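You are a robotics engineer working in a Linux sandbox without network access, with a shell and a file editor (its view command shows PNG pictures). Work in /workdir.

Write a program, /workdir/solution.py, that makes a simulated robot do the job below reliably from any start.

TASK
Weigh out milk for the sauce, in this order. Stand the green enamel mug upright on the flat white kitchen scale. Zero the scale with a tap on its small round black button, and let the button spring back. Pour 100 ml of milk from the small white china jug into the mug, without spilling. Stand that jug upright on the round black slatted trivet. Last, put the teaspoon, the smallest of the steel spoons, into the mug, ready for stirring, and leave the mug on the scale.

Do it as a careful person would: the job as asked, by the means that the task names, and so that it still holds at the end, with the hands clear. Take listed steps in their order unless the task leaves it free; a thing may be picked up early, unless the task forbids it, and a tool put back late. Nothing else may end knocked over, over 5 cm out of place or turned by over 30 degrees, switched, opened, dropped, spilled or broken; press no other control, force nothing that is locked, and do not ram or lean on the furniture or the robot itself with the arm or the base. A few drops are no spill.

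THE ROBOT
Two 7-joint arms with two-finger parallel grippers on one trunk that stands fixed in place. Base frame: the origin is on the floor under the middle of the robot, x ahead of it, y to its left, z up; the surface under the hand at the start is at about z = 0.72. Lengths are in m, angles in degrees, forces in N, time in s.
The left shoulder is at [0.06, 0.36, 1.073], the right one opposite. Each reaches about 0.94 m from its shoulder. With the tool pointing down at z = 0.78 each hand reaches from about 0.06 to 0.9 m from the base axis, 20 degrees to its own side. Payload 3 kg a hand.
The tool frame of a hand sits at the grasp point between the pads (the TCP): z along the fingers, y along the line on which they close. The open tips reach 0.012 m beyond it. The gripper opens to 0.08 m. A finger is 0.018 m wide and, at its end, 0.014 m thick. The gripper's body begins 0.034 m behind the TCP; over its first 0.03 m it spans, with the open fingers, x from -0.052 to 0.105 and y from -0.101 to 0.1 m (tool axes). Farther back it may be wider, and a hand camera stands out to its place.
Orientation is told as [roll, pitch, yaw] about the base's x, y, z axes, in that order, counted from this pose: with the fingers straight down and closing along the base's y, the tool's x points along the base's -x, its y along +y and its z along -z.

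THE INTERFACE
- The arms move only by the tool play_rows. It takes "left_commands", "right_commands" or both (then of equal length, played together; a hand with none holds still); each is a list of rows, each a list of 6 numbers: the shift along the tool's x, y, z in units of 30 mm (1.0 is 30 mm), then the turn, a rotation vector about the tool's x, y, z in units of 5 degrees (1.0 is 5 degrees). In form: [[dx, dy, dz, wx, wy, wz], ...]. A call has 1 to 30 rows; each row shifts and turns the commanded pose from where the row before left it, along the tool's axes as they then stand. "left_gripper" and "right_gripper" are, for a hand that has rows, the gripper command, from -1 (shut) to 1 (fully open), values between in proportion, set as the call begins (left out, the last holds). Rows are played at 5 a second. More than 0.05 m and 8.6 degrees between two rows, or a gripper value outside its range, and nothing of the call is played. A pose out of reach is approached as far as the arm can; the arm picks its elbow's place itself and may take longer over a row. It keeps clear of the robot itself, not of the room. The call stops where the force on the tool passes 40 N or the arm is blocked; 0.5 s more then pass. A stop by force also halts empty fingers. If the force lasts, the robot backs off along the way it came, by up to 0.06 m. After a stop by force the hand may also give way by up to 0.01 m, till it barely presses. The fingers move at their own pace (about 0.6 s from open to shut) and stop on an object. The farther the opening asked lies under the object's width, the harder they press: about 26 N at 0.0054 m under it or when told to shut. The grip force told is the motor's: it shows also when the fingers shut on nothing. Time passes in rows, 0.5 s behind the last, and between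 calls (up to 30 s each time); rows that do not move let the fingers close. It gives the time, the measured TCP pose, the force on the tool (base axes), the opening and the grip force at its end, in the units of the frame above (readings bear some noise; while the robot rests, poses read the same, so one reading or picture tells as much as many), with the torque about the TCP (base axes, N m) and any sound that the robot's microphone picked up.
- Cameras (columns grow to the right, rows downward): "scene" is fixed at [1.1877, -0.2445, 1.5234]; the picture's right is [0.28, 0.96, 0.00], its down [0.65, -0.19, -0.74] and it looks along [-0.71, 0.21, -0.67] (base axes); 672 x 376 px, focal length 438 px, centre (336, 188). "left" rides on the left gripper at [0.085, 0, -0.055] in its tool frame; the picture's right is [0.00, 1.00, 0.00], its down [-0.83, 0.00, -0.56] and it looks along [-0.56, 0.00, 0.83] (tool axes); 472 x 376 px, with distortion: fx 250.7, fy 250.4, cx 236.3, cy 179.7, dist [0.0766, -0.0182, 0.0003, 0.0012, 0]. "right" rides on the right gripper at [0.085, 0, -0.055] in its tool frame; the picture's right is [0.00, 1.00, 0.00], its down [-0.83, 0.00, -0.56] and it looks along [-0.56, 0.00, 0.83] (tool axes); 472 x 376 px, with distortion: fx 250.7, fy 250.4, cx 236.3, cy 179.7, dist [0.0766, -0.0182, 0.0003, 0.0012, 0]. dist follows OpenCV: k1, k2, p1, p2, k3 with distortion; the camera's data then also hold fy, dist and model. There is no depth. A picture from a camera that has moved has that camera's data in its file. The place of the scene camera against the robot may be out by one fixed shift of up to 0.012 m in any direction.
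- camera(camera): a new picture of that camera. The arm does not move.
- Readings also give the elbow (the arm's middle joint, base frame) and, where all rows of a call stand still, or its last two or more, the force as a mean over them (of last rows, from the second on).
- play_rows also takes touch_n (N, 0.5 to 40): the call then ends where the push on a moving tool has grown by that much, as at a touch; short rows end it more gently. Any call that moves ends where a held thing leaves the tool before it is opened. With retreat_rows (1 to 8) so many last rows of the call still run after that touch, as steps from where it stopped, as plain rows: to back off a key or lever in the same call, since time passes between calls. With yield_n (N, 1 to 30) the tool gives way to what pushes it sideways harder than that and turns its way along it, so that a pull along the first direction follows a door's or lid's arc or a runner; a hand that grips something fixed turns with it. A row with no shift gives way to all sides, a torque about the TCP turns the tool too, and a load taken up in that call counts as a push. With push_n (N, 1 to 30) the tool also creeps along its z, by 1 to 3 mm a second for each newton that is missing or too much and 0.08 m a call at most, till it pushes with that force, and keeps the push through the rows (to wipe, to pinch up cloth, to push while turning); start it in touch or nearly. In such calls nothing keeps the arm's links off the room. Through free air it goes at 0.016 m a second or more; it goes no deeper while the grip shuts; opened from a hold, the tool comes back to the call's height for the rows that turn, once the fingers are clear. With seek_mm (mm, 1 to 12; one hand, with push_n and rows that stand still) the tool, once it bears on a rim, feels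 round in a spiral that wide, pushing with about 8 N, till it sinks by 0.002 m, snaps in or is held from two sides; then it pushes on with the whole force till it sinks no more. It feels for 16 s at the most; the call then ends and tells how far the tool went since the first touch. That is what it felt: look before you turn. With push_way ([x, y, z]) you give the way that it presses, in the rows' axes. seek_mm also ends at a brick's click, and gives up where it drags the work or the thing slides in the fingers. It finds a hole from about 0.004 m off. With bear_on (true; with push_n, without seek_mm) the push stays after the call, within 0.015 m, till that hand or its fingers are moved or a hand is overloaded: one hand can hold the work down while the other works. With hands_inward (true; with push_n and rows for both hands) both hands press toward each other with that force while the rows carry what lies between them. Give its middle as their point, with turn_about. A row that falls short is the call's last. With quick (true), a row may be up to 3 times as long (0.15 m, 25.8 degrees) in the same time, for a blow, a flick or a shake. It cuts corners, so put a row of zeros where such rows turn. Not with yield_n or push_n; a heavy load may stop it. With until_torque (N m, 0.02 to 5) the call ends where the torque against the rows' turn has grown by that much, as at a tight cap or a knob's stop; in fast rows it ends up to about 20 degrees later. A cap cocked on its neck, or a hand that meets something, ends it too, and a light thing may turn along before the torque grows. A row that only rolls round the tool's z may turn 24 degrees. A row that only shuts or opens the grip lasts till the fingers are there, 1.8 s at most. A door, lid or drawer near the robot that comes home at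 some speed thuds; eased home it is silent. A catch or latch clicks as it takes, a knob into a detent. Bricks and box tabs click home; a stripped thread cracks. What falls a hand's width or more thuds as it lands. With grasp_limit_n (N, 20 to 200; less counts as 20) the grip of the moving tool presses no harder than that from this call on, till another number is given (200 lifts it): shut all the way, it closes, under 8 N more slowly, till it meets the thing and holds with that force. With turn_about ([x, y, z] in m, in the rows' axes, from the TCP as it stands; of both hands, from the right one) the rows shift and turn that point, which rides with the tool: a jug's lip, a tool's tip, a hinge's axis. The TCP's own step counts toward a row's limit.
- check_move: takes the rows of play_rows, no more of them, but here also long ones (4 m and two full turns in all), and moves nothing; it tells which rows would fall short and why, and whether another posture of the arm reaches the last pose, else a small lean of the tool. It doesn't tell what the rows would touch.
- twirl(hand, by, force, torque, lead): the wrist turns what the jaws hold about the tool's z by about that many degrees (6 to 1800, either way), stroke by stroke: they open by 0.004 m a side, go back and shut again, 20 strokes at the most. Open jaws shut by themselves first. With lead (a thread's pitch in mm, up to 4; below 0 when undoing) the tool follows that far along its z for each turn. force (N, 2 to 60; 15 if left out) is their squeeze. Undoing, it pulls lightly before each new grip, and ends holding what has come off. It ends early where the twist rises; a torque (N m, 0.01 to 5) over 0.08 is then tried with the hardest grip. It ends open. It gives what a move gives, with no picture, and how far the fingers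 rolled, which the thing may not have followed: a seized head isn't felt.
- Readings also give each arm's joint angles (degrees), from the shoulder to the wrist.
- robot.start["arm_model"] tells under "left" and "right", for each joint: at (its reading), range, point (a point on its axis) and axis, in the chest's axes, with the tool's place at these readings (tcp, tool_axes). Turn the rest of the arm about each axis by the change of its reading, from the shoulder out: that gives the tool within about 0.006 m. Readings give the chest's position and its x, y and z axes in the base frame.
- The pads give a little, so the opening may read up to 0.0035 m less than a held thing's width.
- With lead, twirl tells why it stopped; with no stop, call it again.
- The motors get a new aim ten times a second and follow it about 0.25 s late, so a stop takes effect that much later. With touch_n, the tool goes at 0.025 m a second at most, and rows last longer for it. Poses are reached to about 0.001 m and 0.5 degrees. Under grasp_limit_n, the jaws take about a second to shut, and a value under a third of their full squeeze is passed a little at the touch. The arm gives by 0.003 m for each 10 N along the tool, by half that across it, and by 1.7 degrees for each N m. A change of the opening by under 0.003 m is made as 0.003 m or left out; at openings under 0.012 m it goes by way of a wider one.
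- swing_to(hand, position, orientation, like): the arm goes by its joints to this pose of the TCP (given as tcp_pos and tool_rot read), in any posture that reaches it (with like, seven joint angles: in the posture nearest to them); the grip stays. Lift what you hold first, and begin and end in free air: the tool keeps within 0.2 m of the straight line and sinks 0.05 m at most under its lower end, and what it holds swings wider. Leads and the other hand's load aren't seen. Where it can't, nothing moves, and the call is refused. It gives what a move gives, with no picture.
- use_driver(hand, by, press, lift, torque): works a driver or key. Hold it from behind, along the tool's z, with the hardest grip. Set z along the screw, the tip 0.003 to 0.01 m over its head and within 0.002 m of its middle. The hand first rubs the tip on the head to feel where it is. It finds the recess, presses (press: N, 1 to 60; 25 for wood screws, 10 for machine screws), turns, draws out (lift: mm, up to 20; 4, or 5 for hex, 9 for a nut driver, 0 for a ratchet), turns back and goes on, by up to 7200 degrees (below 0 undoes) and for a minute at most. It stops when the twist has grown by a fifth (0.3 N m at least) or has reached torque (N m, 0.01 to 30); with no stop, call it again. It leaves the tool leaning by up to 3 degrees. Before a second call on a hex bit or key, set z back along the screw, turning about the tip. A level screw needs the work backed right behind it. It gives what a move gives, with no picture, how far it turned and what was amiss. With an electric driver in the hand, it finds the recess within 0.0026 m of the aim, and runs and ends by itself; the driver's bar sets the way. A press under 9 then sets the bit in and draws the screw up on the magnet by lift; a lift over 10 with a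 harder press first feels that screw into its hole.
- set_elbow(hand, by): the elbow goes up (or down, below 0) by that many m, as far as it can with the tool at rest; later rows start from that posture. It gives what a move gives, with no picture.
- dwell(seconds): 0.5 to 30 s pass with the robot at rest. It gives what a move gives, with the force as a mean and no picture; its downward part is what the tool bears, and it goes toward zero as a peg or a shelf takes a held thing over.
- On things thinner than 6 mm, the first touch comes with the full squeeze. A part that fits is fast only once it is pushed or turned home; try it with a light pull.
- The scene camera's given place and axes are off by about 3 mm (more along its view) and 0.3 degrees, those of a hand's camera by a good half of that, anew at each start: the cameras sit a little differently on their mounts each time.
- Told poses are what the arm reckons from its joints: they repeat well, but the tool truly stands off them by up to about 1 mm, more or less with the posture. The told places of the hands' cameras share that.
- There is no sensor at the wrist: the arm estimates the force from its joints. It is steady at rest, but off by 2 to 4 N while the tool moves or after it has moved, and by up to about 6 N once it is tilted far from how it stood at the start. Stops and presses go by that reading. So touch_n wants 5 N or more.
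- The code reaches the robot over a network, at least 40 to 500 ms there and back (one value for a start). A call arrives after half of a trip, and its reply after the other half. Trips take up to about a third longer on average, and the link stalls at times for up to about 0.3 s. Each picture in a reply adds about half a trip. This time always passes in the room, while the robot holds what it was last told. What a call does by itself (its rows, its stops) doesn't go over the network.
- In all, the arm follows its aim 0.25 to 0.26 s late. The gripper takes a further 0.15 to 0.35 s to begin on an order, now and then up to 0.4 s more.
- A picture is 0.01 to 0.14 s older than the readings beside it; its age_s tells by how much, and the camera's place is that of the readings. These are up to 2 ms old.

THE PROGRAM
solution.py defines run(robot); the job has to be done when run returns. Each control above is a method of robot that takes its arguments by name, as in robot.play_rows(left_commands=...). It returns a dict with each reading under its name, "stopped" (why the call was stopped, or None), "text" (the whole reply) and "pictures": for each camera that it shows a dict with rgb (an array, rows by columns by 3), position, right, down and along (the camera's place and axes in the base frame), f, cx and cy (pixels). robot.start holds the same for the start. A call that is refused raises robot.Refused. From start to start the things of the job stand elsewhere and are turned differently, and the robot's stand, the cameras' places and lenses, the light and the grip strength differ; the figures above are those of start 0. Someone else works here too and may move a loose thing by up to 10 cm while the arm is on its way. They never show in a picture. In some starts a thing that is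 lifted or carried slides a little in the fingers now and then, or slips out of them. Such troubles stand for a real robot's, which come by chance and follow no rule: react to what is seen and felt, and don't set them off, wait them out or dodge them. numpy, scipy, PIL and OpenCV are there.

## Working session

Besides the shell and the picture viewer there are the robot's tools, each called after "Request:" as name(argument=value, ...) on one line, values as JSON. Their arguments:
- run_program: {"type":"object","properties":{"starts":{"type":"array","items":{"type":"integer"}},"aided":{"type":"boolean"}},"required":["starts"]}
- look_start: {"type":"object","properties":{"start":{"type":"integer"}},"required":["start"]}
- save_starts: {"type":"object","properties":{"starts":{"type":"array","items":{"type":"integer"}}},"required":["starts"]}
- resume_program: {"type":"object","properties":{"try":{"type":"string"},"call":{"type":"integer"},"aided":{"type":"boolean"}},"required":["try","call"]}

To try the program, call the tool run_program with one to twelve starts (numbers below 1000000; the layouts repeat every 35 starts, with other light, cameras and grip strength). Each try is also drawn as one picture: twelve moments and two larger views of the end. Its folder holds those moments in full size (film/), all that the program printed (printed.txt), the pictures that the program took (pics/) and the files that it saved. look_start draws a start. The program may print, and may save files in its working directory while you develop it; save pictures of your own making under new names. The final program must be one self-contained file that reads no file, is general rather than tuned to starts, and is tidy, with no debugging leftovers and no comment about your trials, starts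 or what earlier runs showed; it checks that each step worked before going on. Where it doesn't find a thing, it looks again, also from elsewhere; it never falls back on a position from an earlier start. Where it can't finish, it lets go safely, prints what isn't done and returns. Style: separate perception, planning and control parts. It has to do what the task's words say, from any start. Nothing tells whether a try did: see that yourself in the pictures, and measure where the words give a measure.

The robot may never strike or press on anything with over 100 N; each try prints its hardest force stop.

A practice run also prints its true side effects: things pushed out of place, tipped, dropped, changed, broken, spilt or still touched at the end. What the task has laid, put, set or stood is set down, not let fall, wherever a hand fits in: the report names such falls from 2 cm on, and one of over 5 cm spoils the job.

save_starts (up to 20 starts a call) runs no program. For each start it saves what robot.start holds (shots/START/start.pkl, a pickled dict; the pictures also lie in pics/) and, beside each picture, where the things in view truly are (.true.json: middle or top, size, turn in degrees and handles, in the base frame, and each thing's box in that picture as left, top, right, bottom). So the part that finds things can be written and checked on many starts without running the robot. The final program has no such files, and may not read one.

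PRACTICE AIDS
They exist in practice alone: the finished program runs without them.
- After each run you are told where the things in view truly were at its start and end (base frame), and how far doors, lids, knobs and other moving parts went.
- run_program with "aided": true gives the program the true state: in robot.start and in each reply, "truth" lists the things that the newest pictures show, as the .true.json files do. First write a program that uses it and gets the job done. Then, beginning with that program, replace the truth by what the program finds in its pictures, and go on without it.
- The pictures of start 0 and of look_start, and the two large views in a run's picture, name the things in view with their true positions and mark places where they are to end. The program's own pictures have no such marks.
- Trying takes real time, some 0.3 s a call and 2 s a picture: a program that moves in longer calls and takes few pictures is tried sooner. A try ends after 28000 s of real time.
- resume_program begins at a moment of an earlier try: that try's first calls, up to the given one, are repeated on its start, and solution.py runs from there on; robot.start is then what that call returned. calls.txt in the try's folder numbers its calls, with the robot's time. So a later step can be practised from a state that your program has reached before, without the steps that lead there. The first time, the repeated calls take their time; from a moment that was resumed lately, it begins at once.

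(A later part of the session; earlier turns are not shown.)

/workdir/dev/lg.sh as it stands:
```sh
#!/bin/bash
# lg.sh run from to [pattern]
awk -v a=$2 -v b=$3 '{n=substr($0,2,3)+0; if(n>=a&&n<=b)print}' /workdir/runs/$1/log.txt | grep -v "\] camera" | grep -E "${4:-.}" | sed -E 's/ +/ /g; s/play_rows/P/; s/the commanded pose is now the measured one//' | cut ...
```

```bash
cd /workdir; cat dev/x_resume.py; W=220 dev/lg.sh 032_start1002 118 128 | cut -c1-220; sed -n '118,128p' runs/032_start1002/calls.txt | tr '\n' ';'
```

```text
# ---- resume in the middle of a try: only the spoon is left to do
class _Proxy:
    def __init__(self, robot):
        self._r = robot
        self.start = dict(robot.start, arm_model={'left': {'at': [2.68, -31.32, 1.16, 149.35, 0.69, 61.95, 3.35], 'range': [[-164.0, 164.0], [-99.0, 99.0], [-164.0, 164.0], [6.0, 174.0], [-164.0, 164.0], [-33.0, 179.0], [-209.0, 119.0]], 'point': [[0.06, 0.36, 0.0], [0.06, 0.36, 0.0], [-0.1041, 0.3677, 0.27], [-0.0338, 0.3627, 0.3128], [0.3432, 0.3396, 0.2051], [0.3432, 0.3396, 0.2051], [0.4311, 0.3345, 0.0981]], 'axis': [[0.0, 0.0, -1.0], [0.0468, 0.9989, 0.0], [0.5192, -0.0243, -0.8543], [0.0641, 0.9979, 0.0106], [-0.8811, 0.0516, 0.4701], [0.0585, 0.9983, 0.0], [-0.0001, 0.0, 1.0]], 'slides': [False, False, False, False, False, False, False], 'tcp': [0.4311, 0.3345, -0.0019], 'tool_axes': [[-1.0, 0.0001, -0.0001], [0.0001, 1.0, 0.0], [0.0001, 0.0, -1.0]]}, 'right': {'at': [17.77, 0.87, 7.65, 108.97, -0.12, 70.15, 25.47], 'range': [[-164.0, 164.0], [-99.0, 99.0], [-164.0, 164.0], [6.0, 174.0], [-164.0, 164.0], [-33.0, 179.0], [-209.0, 119.0]], 'point': [[0.06, -0.36, 0.0], [0.06, -0.36, 0.0], [0.0646, -0.3585, 0.316], [0.1391, -0.3231, 0.3147], [0.4906, -0.156, 0.2621], [0.4906, -0.156, 0.2621], [0.5701,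 -0.1182, 0.1551]], 'axis': [[0.0, 0.0, 1.0], [-0.3051, 0.9523, 0.0], [0.0144, 0.0046, 0.9999], [-0.4292, 0.9032, 0.002], [0.8494, 0.4043, -0.3392], [-0.4298, 0.9029, 0.0001], [0.0003, 0.0002, -1.0]], 'slides': [False, False, False, False, False, False, False], 'tcp': [0.5701, -0.1181, 0.0551], 'tool_axes': [[-1.0, 0.0003, -0.0003], [0.0003, 1.0, 0.0002], [0.0003, 0.0002, -1.0]]}})
        self.start["pictures"] = {s: robot.camera(camera=s)["pictures"][s] for s in SIDES}
    def __getattr__(self, name):
        return getattr(self._r, name)
_runr = run
_initr = Job.__init__
def _initr2(self, robot):
    _initr(self, robot)
    for k in list(self.steps)[:4]:
        del self.steps[k]
    self.milk = 103
Job.__init__ = _initr2
def run(robot):
    _runr(_Proxy(robot))
[118 240.6] HOLD jug 0.69 [-0.0017 -0. 0.0862 -0. -0.1237 0. ] err [-0.7 -0.7 -1.1] [0.2 0.1 0. ] tilt 31
[119 240.6] INPLACE mug True [0.64 0.25 0.55] err [-2.1 1. 0. ] [ 0. 0. -5.] tilt 0
[119 240.6] READ 0
[120 242.7] P right 3 {} -> [0.6873, 0.1067, 0.8874, 0.2, 33.6, -166.0] w 0.0608 g 20.1 F [2.0, -1.4, -3.9] q [13, 49, 29, 87, -70, 31, -109] 
[121 242.7] HOLD jug 0.72 [-0.0017 -0. 0.0862 -0. -0.1237 0. ] err [-1.7 -0.6 -1. ] [ 0.2 -0.3 0. ] tilt 34
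[122 242.7] INPLACE mug True [0.62 0.25 0.55] err [-2.1 1. 0. ] [ 0. 0. -5.] tilt 0
[122 242.7] READ 0
[123 244.7] P right 3 {} -> [0.6888, 0.1072, 0.8798, 0.3, 36.8, -165.6] w 0.0608 g 20.1 F [2.8, -0.7, -5.0] q [15, 49, 26, 87, -76, 28, -104] 
[124 244.7] HOLD jug 0.75 [-0.0017 -0. 0.0862 -0. -0.1237 0. ] err [-0.9 -0.9 -0.7] [ 0.3 -0.1 -0.6] tilt 37
[125 244.7] INPLACE mug True [0.63 0.26 0.55] err [-2.1 1. 0. ] [ 0. 0. -5.] tilt 0
[125 244.7] READ 0
[126 246.7] P right 3 {} -> [0.6909, 0.1078, 0.8708, 0.2, 39.7, -165.8] w 0.0608 g 19.6 F [3.9, -0.9, -3.5] q [17, 50, 23, 86, -81, 26, -97] 
[127 246.7] HOLD jug 0.77 [-0.0017 -0. 0.0862 -0. -0.1237 0. ] err [-0.9 -1.1 -0.9] [ 0.2 -0.2 -0.8] tilt 40
[128 246.7] INPLACE mug True [0.65 0.26 0.54] err [-2.1 1. 0. ] [ 0. 0. -5.] tilt 0
[128 246.7] READ 0
118 240.6 s camera;119 241.2 s camera;120 242.7 s play_rows;121 242.8 s camera;122 243.1 s camera;123 244.7 s play_rows;124 244.8 s camera;125 245.1 s camera;126 246.7 s play_rows;127 246.8 s camera;128 247.1 s camera;
```

```bash
cd /workdir; ls; ls src dev; cat build.sh; wc -l src/*.py
```

```text
build.sh
dev
pics
runs
shots
solution.py
src
start0
view
dev:
am.py
base.py
chk.py
data.py
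e1.py
e2.py
e3.py
e4.py
final_v1.py
kin.py
lg.sh
lib.py
pk.py
runlib.py
s1.py
sheet.py
src_before_B
src_before_C
src_onscale
sub.py
t_1002.py
t_1002b.py
t_1002c.py
t_aside.py
t_base.py
t_bea.py
t_block.py
t_cam.py
t_col.py
t_disp.py
t_final.py
t_fing.py
t_flaky.py
t_flip.py
t_floor.py
t_fp.py
t_gl.py
t_glob.py
t_hand.py
t_handle.py
t_handle2.py
t_hit.py
t_hold.py
t_hold2.py
t_inp.py
t_inp2.py
t_l11.py
t_lens.py
t_m.py
t_milk.py
t_mug.py
t_mugset.py
t_mugsurvey.py
t_mugtrack.py
t_ocr.py
t_ocr2.py
t_onscale.py
t_ov.py
t_pad.py
t_pad2.py
t_pad3.py
t_plan.py
t_rel.py
t_rel2.py
t_rel3.py
t_search.py
t_sg.py
t_sg2.py
t_shape.py
t_shape2.py
t_show.py
t_skew.py
t_slides.py
t_sp.py
t_spoonlog.py
t_spoonset.py
t_spoonvet.py
t_state.py
t_surv.py
t_sw.py
t_sz.py
t_tmp.py
t_track.py
t_trivet.py
t_two.py
t_x.py
tr.py
truthlib.py
wrap.py
x_drop.py
x_resume.py

src:
a_head.py
b1_see.py
b2_relief.py
b3_display.py
b4_scene.py
c_plan.py
d1_rig.py
d2_work.py
d3_job.py
#!/bin/bash
# build.sh dev | final
cd /workdir
if [ "$1" = dev ]; then cat src/*.py dev/truthlib.py dev/wrap.py > solution.py; else cat src/*.py > solution.py; fi
python -c "import ast;ast.parse(open('solution.py').read())" && wc -l solution.py
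   204 src/a_head.py
   376 src/b1_see.py
   111 src/b2_relief.py
    61 src/b3_display.py
    69 src/b4_scene.py
   486 src/c_plan.py
   109 src/d1_rig.py
   289 src/d2_work.py
   222 src/d3_job.py
  1927 total
```

```bash
cd /workdir; cat src/a_head.py src/b1_see.py
```

```text
"""Weigh out milk: mug onto the scale, tare, pour 100 ml, jug onto the trivet, teaspoon into the mug.

A pose is [x, y, z, roll, pitch, yaw] in the base frame, in metres and degrees. A thing's frame
sits in the middle of its foot with z up; x points to the mug's handle, the jug's spout, the
spoon's bowl and away from the scale's display. The hand's frame sits at the TCP with z toward
the wrist and the camera on its -x side.
"""
from collections import namedtuple
from contextlib import suppress
from functools import cache, partial
from itertools import product

import cv2
import numpy as np
from scipy import ndimage
from scipy.interpolate import CubicSpline, interp1d
from scipy.spatial import cKDTree
from scipy.spatial.transform import Rotation

# ======================================================================================
# Dimensions and geometry
# ======================================================================================

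SIDES = ("left", "right")
TABLE = 0.72
MILK_GRAMS = 103  # 100 ml at 1.03 g/ml

MUG_WALL, MUG_RIM, MUG_HEIGHT, MUG_FLOOR = 0.040, 0.043, 0.080, 0.003
MUG_HANDLE = [(0.040, 0.066), (0.052, 0.070), (0.064, 0.067), (0.072, 0.057), (0.073, 0.047),
              (0.067, 0.035), (0.054, 0.026), (0.040, 0.023)]
JUG_PROFILE = [(0.028, 0.0), (0.0335, 0.016), (0.0375, 0.035), (0.0355, 0.052), (0.031, 0.070),
               (0.0295, 0.080), (0.030, 0.090), (0.031, 0.100)]
JUG_HANDLE = [(-0.030, 0.083), (-0.044, 0.087), (-0.058, 0.083), (-0.068, 0.074), (-0.071, 0.063),
              (-0.066, 0.048), (-0.053, 0.034), (-0.037, 0.029)]
JUG_LIP = np.array([0.040, 0.0, 0.100])
# Along the spoon: x, half width, height.
SPOON_PROFILE = np.array([
    (-0.070, 0.0030, 0.001), (-0.066, 0.0045, 0.001), (-0.045, 0.0040, 0.003), (-0.010, 0.0028, 0.009),
    (0.015, 0.0022, 0.013), (0.023, 0.0030, 0.012), (0.028, 0.0085, 0.012), (0.036, 0.0128, 0.012),
    (0.046, 0.0143, 0.012), (0.056, 0.0128, 0.012), (0.064, 0.0090, 0.012), (0.070, 0.0020, 0.012)])
SCALE_HALF, SCALE_CORNER, SCALE_HEIGHT = (0.110, 0.085), 0.018, 0.018
SCALE_PAN = np.array([0.018, 0.0, SCALE_HEIGHT])
SCALE_BUTTON = np.array([-0.086, -0.055, SCALE_HEIGHT + 0.003])
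SCALE_DISPLAY = np.array([-0.086, 0.0, SCALE_HEIGHT])
DISPLAY_HALF = (0.012, 0.030)
TRIVET_RADIUS, TRIVET_HEIGHT = 0.090, 0.018

TOOL_AXES = np.diag([-1.0, 1.0, -1.0])  # the robot's tool axes in the hand's frame
CAMERA_PLACE = np.array([-0.085, 0.0, 0.055])
CAMERA_SLANT = 34.2
FINGER_REACH = 0.012
FULL_OPENING = 0.08
UP = np.array([0.0, 0.0, 1.0])


class Setback(Exception):
    """Something is not as expected; the step is to be taken up again."""


class Unfinished(Exception):
    """A step cannot be completed."""


def make_pose(position, roll=0.0, pitch=0.0, yaw=0.0):
    return np.array([*position, roll, pitch, yaw], float)


def axes(pose):
    """Rotation matrices of one pose or of an array of poses."""
    angles = np.radians(np.asarray(pose)[..., 3:])
    (cr, cp, cy), (sr, sp, sy) = np.moveaxis(np.cos(angles), -1, 0), np.moveaxis(np.sin(angles), -1, 0)
    cells = [cy * cp, cy * sp * sr - sy * cr, cy * sp * cr + sy * sr,
             sy * cp, sy * sp * sr + cy * cr, sy * sp * cr - cy * sr,
             -sp, cp * sr, cp * cr]
    return np.stack(cells, -1).reshape(angles.shape[:-1] + (3, 3))


def pose_from(position, matrix):
    angles = [np.arctan2(matrix[..., 2, 1], matrix[..., 2, 2]), -np.arcsin(np.clip(matrix[..., 2, 0], -1, 1)),
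              np.arctan2(matrix[..., 1, 0], matrix[..., 0, 0])]
    return np.concatenate([position, np.degrees(np.stack(angles, -1))], -1)


def to_world(pose, points):
    return np.asarray(points) @ axes(pose).T + pose[:3]


def compose(outer, inner):
    """A pose given in the frame of another, or of each of an array of others, in the base frame."""
    turn = axes(outer)
    return pose_from(outer[..., :3] + turn @ inner[:3], turn @ axes(inner))


def invert(pose):
    back = axes(pose).T
    return pose_from(-back @ pose[:3], back)


def raised(pose, by):
    return pose + [0, 0, by, 0, 0, 0]


def at_height(pose, z):
    return raised(pose, z - pose[2])


def at_yaw(pose, yaw):
    return np.r_[pose[:5], yaw]


def wrap(angle):
    return (angle + 180.0) % 360.0 - 180.0


def heading(angle):
    angle = np.radians(angle)
    return np.stack([np.cos(angle), np.sin(angle), np.zeros_like(angle)], -1)


def bearing(vector):
    return np.degrees(np.arctan2(vector[1], vector[0]))


def flat_distance(a, b):
    return np.hypot(a[0] - b[0], a[1] - b[1])


def angle_between(a, b):
    """Angle between the orientations of two poses, or of one and each of an array."""
    return np.degrees(np.arccos(np.clip(((axes(a) * axes(b)).sum((-2, -1)) - 1) / 2, -1, 1)))


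def near(a, b, distance, angle):
    return np.linalg.norm(a[:3] - b[:3]) <= distance and angle_between(a, b) <= angle


def tilt_of(pose):
    return np.degrees(np.arccos(np.clip(axes(pose)[2, 2], -1, 1)))


def unwrapped(poses):
    """The poses as an array in which each angle follows the one before it the short way."""
    path = np.array(poses, float)
    path[1:, 3:] = path[0, 3:] + np.cumsum(wrap(np.diff(path[:, 3:], axis=0)), axis=0)
    return path


def ring(radius, z, count=36):
    return radius * heading(np.arange(count) * 360.0 / count) + z * UP


def box_points(xs, ys, zs, spacing=0.008):
    """Points that cover the sides and the underside of a box."""
    ticks = [np.linspace(a, b, int(np.ceil(abs(b - a) / spacing)) + 1) for a, b in (xs, ys, zs)]
    points = np.array(list(product(*ticks)))
    return points[np.isin(points[:, 0], xs) | np.isin(points[:, 1], ys) | (points[:, 2] == zs[0])]


@cache
def finger_points(opening):
    inner = opening / 2
    one = np.vstack([box_points((-0.009, 0.009), (inner, inner + 0.014), (-FINGER_REACH, 0.012)),
                     box_points((-0.011, 0.011), (inner + 0.002, inner + 0.026), (0.016, 0.035))])
    return np.vstack([one, one * [1, -1, 1]])


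def jug_ring(radius, z, count=36):
    """A level section of the jug's outside, drawn out to the spout near the top."""
    angles = wrap(np.arange(count) * 360.0 / count)
    spout = (JUG_LIP[0] - JUG_PROFILE[-1][0]) * np.clip((z - 0.078) / 0.022, 0, 1)
    return (radius + spout * np.exp(-(np.abs(angles) / 24.0) ** 1.6))[:, None] * heading(angles) + z * UP


def handle_points(curve, half_width):
    return np.array([(x, y, z) for x, z in curve for y in (-half_width, half_width)])


HAND_BODY = np.vstack([box_points((-0.031, 0.031), (-0.103, 0.103), (0.035, 0.105), 0.012),
                       box_points((0.031, 0.052), (-0.021, 0.021), (0.043, 0.081)),
                       box_points((-0.106, -0.068), (-0.016, 0.016), (0.036, 0.082), 0.012),
                       box_points((-0.068, -0.031), (-0.006, 0.006), (0.062, 0.095), 0.012),
                       ring(0.05, 0.14, 12), ring(0.055, 0.2, 12)])
# The solid parts of each thing that is carried, as points in its own frame.
SOLIDS = {
    "mug": np.vstack([ring(MUG_WALL, 0), ring(MUG_RIM, MUG_HEIGHT), handle_points(MUG_HANDLE, 0.008)]),
    "jug": np.vstack([jug_ring(np.interp(z, *np.array(JUG_PROFILE).T[::-1]), z, 24)
                      for z in np.linspace(0, 0.1, 15)] + [handle_points(JUG_HANDLE, 0.008)]),
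    "spoon": np.vstack([SPOON_PROFILE * [1, side, 1] for side in (-1, 1)] + [[0.046, 0, 0]]),
}

# Discs (x, y, radius, height) that cover each thing, seen from above.
FOOTPRINTS = {
    "mug": [(0, 0, MUG_RIM, MUG_HEIGHT), (0.050, 0, 0.012, 0.074), (0.066, 0, 0.012, 0.07)],
    "jug": [(0, 0, 0.039, 0.1), (-0.046, 0, 0.012, 0.092), (-0.064, 0, 0.012, 0.087)],
    "spoon": [(x, 0, 0.008, 0.012) for x in np.arange(-0.065, 0.03, 0.01)] + [(0.048, 0, 0.02, 0.014)],
    "scale": [(x, y, 0.043, SCALE_HEIGHT) for x in np.linspace(-0.074, 0.074, 5) for y in (-0.048, 0, 0.048)],
    "trivet": [(0, 0, TRIVET_RADIUS, TRIVET_HEIGHT)],
}
# Discs (radius, height over the thing's foot) that cover a carried thing and the hand, seen from below.
UNDERSIDES = {
    "mug": [(0.045, 0), (0.08, 0.02), (0.12, 0.045), (0.15, 0.085)],
    "jug": [(0.042, 0), (0.078, 0.024), (0.115, 0.115)],
    "spoon": [(0.08, 0), (0.155, 0.025)],
}


# ======================================================================================
# Perception
# ======================================================================================

class View:
    """A picture from a hand's camera, with the geometry to look up points of the room in it."""

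    def __init__(self, picture, hand, opening, camera_offset=(0, 0, 0)):
        self.origin = picture["position"] + axes(hand) @ camera_offset
        self.axes = np.array([picture[name] for name in ("right", "down", "along")], float)
        self.focal = np.array([picture["f"], picture.get("fy", picture["f"])], float)
        self.centre = np.array([picture["cx"], picture["cy"]], float) - 0.5
        self.lens = [float(k) for k in picture.get("dist", np.zeros(5))]
        self.rgb = np.asarray(picture["rgb"], np.float32)
        red, green, blue = np.moveaxis(np.log(cv2.GaussianBlur(self.rgb, (0, 0), 0.6) + 6), 2, 0)
        shown = np.ones(red.shape, np.float32)
        for side, piece in product((1, -1), FINGER_PIECES):
            corners = self.project(to_world(hand, (piece + [0, opening / 2, 0]) * [1, side, 1]))
            cv2.fillConvexPoly(shown, cv2.convexHull(corners.round().astype(np.int32)), 0)
        # Coolness, greenness and lightness; their differences do not depend on the light's colour.
        self.tones = np.dstack([blue - red, green - (red + blue) / 2, (red + green + blue) / 3,
                                cv2.erode(shown, np.ones((5, 5)))])
        self.wood = self._find_wood()

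    def _find_wood(self):
        """Mask of the bare table top, which is the warmest of the tones that cover much of it."""
        tones = self.sample(self.tones, Relief.places[60:150:2, 40:260:2] + TABLE * UP).reshape(-1, 4)
        tones = tones if tones[:, 3].sum() > 600 else self.tones[::4, ::4].reshape(-1, 4)
        tones = tones[tones[:, 3] > 0.999]
        typical = np.median(tones[np.abs(tones[:, 0] - np.percentile(tones[:, 0], 30)) < 0.07], axis=0)
        cool, green, light, _ = np.moveaxis(cv2.GaussianBlur(self.tones, (0, 0), 0.7) - typical, 2, 0)
        return ((cool > -0.24) & (cool < 0.14) & (np.abs(green) < 0.07) & (light > -0.9)).astype(np.float32)

    def project(self, points):
        local = ((points - self.origin) @ self.axes.T).astype(np.float32)
        x, y = np.moveaxis(np.clip(local[..., :2] / np.maximum(local[..., 2:], 1e-3), -1.3, 1.3), -1, 0)
        k1, k2, p1, p2, k3 = self.lens
        rr = x * x + y * y
        gain = 1 + rr * (k1 + rr * (k2 + rr * k3)) + 2 * (p1 * y + p2 * x)
        return (np.stack([x * gain + p2 * rr, y * gain + p1 * rr], -1) * self.focal + self.centre).astype(np.float32)

    def sample(self, image, points):
        """The image's values at a two-dimensional array of points; zero outside the picture."""
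        return cv2.remap(image, self.project(points), None, cv2.INTER_LINEAR)

    def silhouette(self, things, balls=()):
        """Mask of the pixels that the things and the balls (centre, radius) cover, with a margin."""
        shapes = [to_world(pose, outline.pieces) for kind, pose in things.items() for outline in OUTLINES[kind]]
        shapes += [[centre + radius * BALL] for centre, radius in balls
                   if (centre - self.origin) @ self.axes[2] > radius]
        mask = np.zeros(self.wood.shape, np.uint8)
        for shape in shapes:
            for piece in self.project(np.array(shape)):
                cv2.fillConvexPoly(mask, cv2.convexHull(piece.round().astype(np.int32)), 1)
        return cv2.dilate(mask, np.ones((9, 9))) > 0

    def hide(self, things, balls=()):
        """Leave what the things and the balls cover out of all further look-ups."""
        self.tones[self.silhouette(things, balls), 3] = 0

    def verdicts(self, things):
        """For each pixel: -1 for bare table, 1 for clutter, 0 for the fingers and the known things."""
        other = ndimage.binary_opening(self.wood < 0.5, np.ones((2, 2)))
        other |= ndimage.binary_fill_holes(ndimage.binary_closing(other, iterations=2))
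        return (np.where(other, ~self.silhouette(things), -1) * (self.tones[..., 3] > 0.5)).astype(np.float32)

    def pixel_size(self, point):
        return np.linalg.norm(point[:3] - self.origin) / self.focal[0]

    def outline(self, pieces, spacing):
        """Points on the outline of a union of convex pieces, and the outward directions there."""
        local = (pieces - self.origin) @ self.axes.T
        depth = np.maximum(local[..., 2], 0.01)
        flat = np.clip(local[..., :2] / depth[..., None], -3, 3)
        low, high = np.clip([flat.min((0, 1)), flat.max((0, 1))], -1.1, 1.1)
        zoom = 400 / max((high - low).max(), 0.01)
        canvas = np.zeros((408, 408), np.uint8)
        for piece in ((flat - low) * zoom + 4) * 16:
            cv2.fillConvexPoly(canvas, cv2.convexHull(piece.astype(np.int32)), 1, shift=4)
        step = max(2, int(spacing / depth.mean() * zoom))
        found = [np.zeros((0, 4))]
        for chain in cv2.findContours(canvas, cv2.RETR_LIST, cv2.CHAIN_APPROX_NONE)[0]:
            chain = chain[:, 0]
            along = (np.roll(chain, -4, 0) - np.roll(chain, 4, 0))[::step]
            if len(chain) > 30:
                found.append(np.c_[(chain[::step] - 4) / zoom + low, -along[:, 1], along[:, 0]])
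        found = np.vstack(found)
        nearest = cKDTree(flat.reshape(-1, 2)).query(found[:, :2])[1]
        points = np.c_[found[:, :2], np.ones(len(found))] * depth.reshape(-1, 1)[nearest]
        outward = found[:, 2:] / np.maximum(np.linalg.norm(found[:, 2:], axis=1, keepdims=True), 1e-6)
        return points @ self.axes + self.origin, outward @ self.axes[:2]


def disc(radius):
    return cv2.getStructuringElement(cv2.MORPH_ELLIPSE, (2 * radius + 1, 2 * radius + 1))


def rings(count, *sections):
    return np.vstack([ring(radius, z, count) for radius, z in sections])


def joined(sections):
    """Convex pieces that link each section of a shape to the next."""
    return np.array([np.vstack(pair) for pair in zip(sections, sections[1:])])


def smoothed(curve):
    """Points along a smooth line through the points of a curve in the x-z plane."""
    knots = np.arange(len(curve))
    return np.insert(CubicSpline(knots, curve)(np.linspace(0, knots[-1], 2 * len(curve))), 1, 0, axis=1)


def strap(curve, half_width, half_thickness):
    """Pieces of a handle that follows such a curve."""
    blob = np.array([(x, y, z) for x, z, _ in ring(half_thickness, 0, 12) for y in (-half_width, half_width, 0)])
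    return joined([blob + point for point in smoothed(curve)])


def slab(half, corner, low, high):
    arcs = ring(1, 0, 36) @ axes(make_pose((0, 0, 0), yaw=5)).T
    rim = corner * arcs + np.sign(arcs) * [half[0] - corner, half[1] - corner, 0]
    rim = np.vstack([np.linspace(a, b, 6, endpoint=False) for a, b in zip(rim, np.roll(rim, -1, 0))])
    return joined([rim + low * UP, rim + high * UP])


def hoop(radius, z, thickness):
    section = thickness * ring(1, 0, 12)[:, [0, 2, 1]] + [radius, 0, z]
    return joined([to_world(make_pose((0, 0, 0), yaw=yaw), section) for yaw in range(0, 361, 10)])


BALL = np.vstack([ring(np.sqrt(1 - z * z), z, 10) for z in (-0.9, -0.5, 0, 0.5, 0.9)])
OPEN_PAD = np.array(list(product((-0.0062, 0.0082), (0.0395, 0.0501), (-0.0118, 0.0047))))
FINGER_PIECES = [np.array(list(product((-0.009, 0.009), (0, 0.015), (-0.011, 0.012)))),
                 np.array([(x, y, z) for x in (-0.012, 0.012)
                           for y, z in ((0, 0.008), (0.017, 0), (0.031, 0.035), (0.033, 0.07), (0.003, 0.07))])]

# How tones rise from outside an outline to inside it: weights of coolness, greenness, lightness.
PALE, DARK, GREEN, ENAMEL, STEEL, SHADED, GLASS = np.array(
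    [(4, 0, 1.5), (1, 0, -4), (1, 7, -0.8), (3, -10, 1.5), (6, 0, 0), (0, 0, -6), (5, 10, -4)], float)

# An outline is that of some convex pieces, with the tone step across it, how deep inside that tone
# is probed, and its share of the score. A beacon has pairs of points in and around a thing that
# serve from any side; tried on a grid of some spacing, it places the thing's anchor within the slack.
Outline = namedtuple("Outline", "pieces tone depth share")
Beacon = namedtuple("Beacon", "inside outside tone spacing slack")
OUTLINES = {
    "mug": [Outline(np.vstack([joined([ring(MUG_WALL - 0.003, 0), ring(MUG_WALL, 0.006), ring(MUG_WALL, 0.04),
                                       ring(MUG_WALL, MUG_HEIGHT - 0.004), ring(MUG_RIM + 0.001, MUG_HEIGHT - 0.001)]),
                               strap(MUG_HANDLE, 0.006, 0.0012)]), GREEN, 0.003, 0.45),
            Outline(hoop(MUG_RIM, MUG_HEIGHT - 0.0007, 0.0014), DARK, 0.0014, 0.25),
            Outline(ring(MUG_RIM - 0.0014, MUG_HEIGHT)[None], ENAMEL, 0.008, 0.3)],
    "jug": [Outline(np.vstack([joined([jug_ring(radius, z) for radius, z in JUG_PROFILE]),
                               strap(JUG_HANDLE, 0.006, 0.0045)]), PALE, 0.004, 0.85),
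            Outline(jug_ring(JUG_PROFILE[-1][0] - 0.003, 0.1)[None], SHADED, 0.002, 0.15)],
    "spoon": [Outline(joined([ring(1, 0, 8)[:, [2, 0, 1]] * [0, half, 0.001] + [x, 0, z] for x, half, z in part]),
                      STEEL, 0.002, 0.5) for part in (SPOON_PROFILE[:6], SPOON_PROFILE[5:])],
    "scale": [Outline(slab(SCALE_HALF, SCALE_CORNER, 0.004, SCALE_HEIGHT), PALE, 0.012, 0.76),
              Outline((SCALE_BUTTON + ring(0.009, -0.0005))[None], DARK, 0.002, 0.12),
              Outline(SCALE_DISPLAY + slab(DISPLAY_HALF, 0.001, 0, 0), GLASS, 0.002, 0.12)],
    "trivet": [Outline(joined([ring(TRIVET_RADIUS, z, 72) for z in (TRIVET_HEIGHT - 0.006, TRIVET_HEIGHT)]),
                       DARK, 0.006, 1.0)],
    "pads": [Outline(np.array([OPEN_PAD, OPEN_PAD * [1, -1, 1]]), SHADED / 2, 0.003, 1.0)],
}
BEACONS = {
    "mug": [Beacon(rings(12, (0.037, 0.008), (0.04, 0.04), (0.04, 0.065), (0.043, 0.079)),
                   rings(12, (0.062, 0.0), (0.062, 0.04), (0.062, 0.085), (0.03, 0.08)),
                   np.array([1.5, 7.0, -1.5]), 0.008, 0.02),
            Beacon(rings(12, (0.043, 0.079), (0.043, 0.079)), rings(12, (0.037, 0.08), (0.049, 0.08)),
                   SHADED / 2, 0.003, 0.004)],
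    "jug": [Beacon(rings(10, (0.026, 0.02), (0.026, 0.05), (0.026, 0.09)),
                   rings(10, (0.056, 0.0), (0.056, 0.05), (0.056, 0.11)), PALE, 0.008, 0.018)],
    "spoon": [Beacon(rings(12, (0.005, 0.01), (0.009, 0.01)), ring(0.029, 0.005, 24), STEEL, 0.005, 0.01)],
    "scale": [Beacon(rings(12, (0.04, 0.018), (0.072, 0.018)), ring(0.135, 0.0, 24), PALE, 0.008, 0.036)],
    "trivet": [Beacon(ring(0.084, 0.016, 24), ring(0.105, 0.0, 24), DARK, 0.008, 0.015)],
}
ANCHORS = {kind: np.array([0.046 * (kind == "spoon"), 0, 0]) for kind in BEACONS}
Sighting = namedtuple("Sighting", "score pose")
UNSEEN = Sighting(0.0, np.zeros(6))


def best_of(sightings):
    return max(sightings, key=lambda sighting: sighting.score)


def contrast(view, inside, outside, weights):
    """For each row of point pairs: summed agreement with the expected tone steps, and pairs seen."""
    inner, outer = view.sample(view.tones, inside), view.sample(view.tones, outside)
    seen = np.minimum(inner[..., 3], outer[..., 3]) > 0.999
    return (np.tanh((inner - outer)[..., :3] @ weights) * seen).sum(-1), seen.sum(-1)


def outline_votes(kind, views, pose, reach, frame, shifts):
    """For each outline: its share, and for each shift its agreement and the part seen, in whole outlines."""
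    turns = axes(frame) @ axes(shifts) @ axes(frame).T
    pivots = to_world(frame, shifts[:, :3])[:, None]
    for pieces, weights, depth, share in OUTLINES[kind]:
        votes, most = np.zeros((2, len(shifts))), 1
        for view in views:
            points, outward = view.outline(to_world(pose, pieces), max(0.002, reach / 2, 2.5 * view.pixel_size(pose)))
            if len(points):
                width = max(reach, 1.2 * view.pixel_size(pose))
                pair = [(points + by * outward - frame[:3]) @ turns.transpose(0, 2, 1) + pivots
                        for by in (-min(width, depth), width)]
                votes += contrast(view, *pair, weights)
                most = max(most, len(points))
        yield share, *votes / most


def outline_scores(kind, views, pose, reach, frame=None, shifts=np.zeros((1, 6))):
    """How well the thing's outlines lie on edges, for each shift of its pose within the frame.

    An outline is marked down if much of it is out of view.
    """
    votes = outline_votes(kind, views, pose, reach, pose if frame is None else frame, shifts)
    return sum(share * agreement / np.maximum(seen, 0.65) for share, agreement, seen in votes)


def glimpse(kind, view, pose):
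    """Scores of just the part of a thing that is in view, at its pose and elsewhere, and that part's size."""
    shifts = level_shifts(0.09, 61)
    here = np.hypot(*shifts.T[:2]) < 0.012
    votes = outline_votes(kind, [view], pose, 0.002 if kind == "mug" else 0.004, pose, shifts)
    agreement, seen = sum(share * np.array(pair) for share, *pair in votes)
    part = seen[here].mean()
    scores = agreement / np.maximum(seen, max(part, 0.1))
    return scores[here].max(), scores[~here].max(), part


def fit(kind, views, pose, frame=None, free=(0, 1, 5), span=(0.012, 12.0), rounds=4):
    """Slide and turn a pose, along the free coordinates of a frame, till its outlines fit best."""
    free = free[:2] if kind == "trivet" else free
    grid = np.array(list(product(np.linspace(-1, 1, 7), repeat=len(free))))
    shifts = np.zeros((len(grid), 6))
    shifts[:, free] = grid * np.repeat(span, 3)[list(free)]
    for stage in range(rounds):
        pivot = pose if frame is None else frame
        scaled = shifts / 2.2 ** stage
        scores = outline_scores(kind, views, pose, max(0.0012, span[0] / 2.5 / 2 ** stage), pivot, scaled)
        weights = np.exp((scores - scores.max()) / 0.01)
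        pose = compose(compose(pivot, weights @ scaled / weights.sum()), compose(invert(pivot), pose))
    return Sighting(outline_scores(kind, views, pose, 0.002)[0], pose)


def likely_places(kind, beacon, views, foot, centre, half):
    """The places within a box at which a beacon answers, the likeliest first."""
    xs, ys = (c + np.arange(-h, h, beacon.spacing) for c, h in zip(centre, half))
    places = np.array(list(product(xs, ys, [foot])))
    agreement, seen = np.zeros((2, len(places)))
    for view, part in product(views, np.array_split(np.arange(len(places)), len(places) // 8000 + 1)):
        outside = places[part, None] + beacon.outside
        more, pairs = contrast(view, places[part, None] + beacon.inside, outside, beacon.tone)
        agreement[part] += more * (view.sample(view.wood, outside).mean(1) ** 2 if kind == "spoon" else 1)
        seen[part] += pairs
    scores = (agreement / (seen + 0.3 * len(beacon.inside))).reshape(len(xs), len(ys))
    peaks = np.flatnonzero((scores == ndimage.maximum_filter(scores, 7)) & (scores > 0.1))
    return places[peaks[np.argsort(-scores.flat[peaks])]]


def level_shifts(half, count):
    return np.pad(list(product(np.linspace(-half, half, count), repeat=2)), ((0, 0), (0, 4)))


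def best_turns(kind, views, place, slack, count):
    """The best rough poses of a thing with its anchor near a place, each turned another way."""
    shifts = level_shifts(slack, 5)
    poses = [make_pose(place - ANCHORS[kind][0] * heading(yaw), yaw=yaw)
             for yaw in np.arange(0.0, 360, {"trivet": 360, "spoon": 8}.get(kind, 12))]
    table = np.array([outline_scores(kind, views, pose, slack / 2, pose, shifts) for pose in poses])
    scores = table.max(1)
    scores[scores < ndimage.maximum_filter1d(scores, 5, mode="wrap")] = -1
    return [compose(poses[i], shifts[table[i].argmax()]) for i in np.argsort(-scores)[:count]]


def with_handle(views, mug, last=None):
    """The mug's pose, turned to where a thin green line shows beside it; as it last was if none does."""
    turns = np.linspace(at_yaw(mug, -180), at_yaw(mug, 180), 120, endpoint=False)
    lines = smoothed(MUG_HANDLE)[1:-1] @ axes(turns).transpose(0, 2, 1) + mug[:3]
    body = to_world(mug, rings(24, (MUG_WALL + 0.003, 0), (MUG_RIM + 0.002, MUG_HEIGHT)))
    scores = np.zeros(len(turns)) if last is None else 0.1 * np.exp(-(angle_between(last, turns) / 25) ** 2)
    for view in views:
        widest = disc(int(0.01 / view.pixel_size(raised(mug, 0.05))))
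        thin = cv2.morphologyEx(cv2.GaussianBlur(view.tones[..., 1], (0, 0), 0.7), cv2.MORPH_TOPHAT, widest)
        shown = cv2.fillConvexPoly(view.tones[..., 3].copy(), cv2.convexHull(view.project(body).astype(np.int32)), 0)
        green = np.minimum(view.sample(cv2.dilate(thin, np.ones((3, 3))), lines) / 0.15, 1)
        scores += ((green - 0.4) * (view.sample(shown, lines) > 0.99)).mean(1)
    return turns[ndimage.uniform_filter1d(scores, 3, mode="wrap").argmax()]


def doubt(kind, view, pose):
    """How much speaks for a look-alike.

    Such are a bigger spoon, whose steel goes on past an end of the teaspoon or beside its neck,
    a trivet without bare table around it, and a scale that turns its display away from the robot.
    """
    if kind == "spoon":
        past, *sides = (to_world(pose, [[(end * x, y, 0.005) for x in (0.078, 0.084, 0.09)] for end in (-1, 1)])
                        for y in (0, -0.025, 0.025))
        beside, afar = (to_world(pose, [list(product((0.004, 0.011, 0.018), (-y, y), (0.012,)))])
                        for y in (0.0035 + 2.2 * view.pixel_size(pose), 0.02))
        longer = np.min([contrast(view, past, side, STEEL)[0] for side in sides], 0).max() / 3
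        return max(0, longer) + max(0, contrast(view, beside, afar, STEEL)[0][0] / 5)
    if kind == "trivet":
        around = to_world(pose, ring(TRIVET_RADIUS + 0.015, 0.01)[None])
        return (view.sample(view.tones, around)[..., 3] * (1 - view.sample(view.wood, around))).mean()
    return 0.3 * (kind == "scale" and abs(wrap(pose[5])) > 120)


def vetted(kind, views, sighting):
    doubts = sum(doubt(kind, view, sighting.pose) for view in views) / max(1, len(views))
    return sighting._replace(score=sighting.score * max(0, 1 - 0.5 * doubts))


def refit(kind, view, pose):
    """The fit of a thing at about its place, turned as before unless another way fits clearly better."""
    kept = best_of(vetted(kind, [view], fit(kind, [view], pose, span=span)) for span in ((0.012, 12.0), (0.003, 3.0)))
    turn = best_turns(kind, [view], to_world(kept.pose, ANCHORS[kind]), 0.004, 1)[0]
    turned = vetted(kind, [view], fit(kind, [view], turn, span=(0.004, 9.0)))
    return turned if turned.score > kept.score + 0.04 else kept


def corroborated(kind, views, sighting):
    """Score a sighting by the two views that show it best, allowing each camera a small error of its own."""
    scores = sorted(vetted(kind, [view], fit(kind, [view], sighting.pose, span=(0.003, 2.0), rounds=2)).score
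                    for view in views)
    return sighting._replace(score=np.mean(scores[-2:]))


def search(kind, views, foot=TABLE, centre=(0.58, 0.0), half=(0.42, 0.66), count=8):
    """The best fit of a thing that stands within a box, turned any way."""
    rough, sightings = [], [UNSEEN]
    for beacon in BEACONS[kind]:
        for place in likely_places(kind, beacon, views, foot, centre, half)[:count // len(BEACONS[kind])]:
            around = place + ring(0.03, 0.02, 6)[None]
            showing = [view for view in views if view.sample(view.tones, around)[..., 3].any()]
            pose = best_turns(kind, showing, place, beacon.slack, 1)[0]
            sighting = fit(kind, showing, pose, span=(0.6 * beacon.slack, 9.0), rounds=3)
            rough.append((vetted(kind, showing, sighting), showing))
    for sighting, showing in sorted(rough, key=lambda pair: -pair[0].score)[:3]:
        turns = best_turns(kind, showing, to_world(sighting.pose, ANCHORS[kind]), 0.004, 2)
        sighting = best_of(vetted(kind, showing, fit(kind, showing, pose, span=(0.005, 9.0))) for pose in turns)
        sightings.append(corroborated(kind, views, sighting))
    return best_of(sightings)


def camera_offset(picture, hand, elsewhere):
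    """How far, in the hand's frame, a camera sits from its told place, going by the open finger pads.

    A second picture, taken elsewhere, makes up for dark things behind the dark pads.
    """
    view = View(dict(picture, rgb=np.maximum(picture["rgb"], elsewhere["rgb"])), hand, FULL_OPENING)
    view.tones[..., 3] = 1
    pads = fit("pads", [view], hand, free=(0, 1, 2), rounds=5)
    return -to_world(invert(hand), pads.pose[:3]) * (pads.score > 0.5)


def fit_hold(kind, view, hand, hold, margin):
    """The hand's pose in the frame of the thing it holds, which may have slid or swung between the pads.

    A change counts only if it betters the score by the margin. The jug may also have sagged till
    it hangs by its rim, which lets it swing any way.
    """
    def shifted(sag=0.0, swing=0.0):
        return compose(compose(hand, make_pose(-sag * UP, pitch=swing)), invert(hold))

    along_pads, across_pads = (0, 2, 4), (1, 3, 5)
    unchanged = Sighting(outline_scores(kind, [view], shifted(), 0.002)[0] + margin, shifted())
    changed = [fit(kind, [view], shifted(swing=swing), hand, along_pads, (0.009, 12.0), 5) for swing in (0, -16, 16)]
    best = best_of([unchanged, *changed])
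    if kind == "jug" and best.score < 0.7:
        sagged = Sighting(0.0, shifted(sag=0.016))
        for free in (across_pads, along_pads) * 2:
            sagged = fit(kind, [view], sagged.pose, hand, free, (0.006, 9.0))
        best = sagged if sagged.score > best.score + 0.1 else best
    return Sighting(best.score, compose(invert(best.pose), hand))
```

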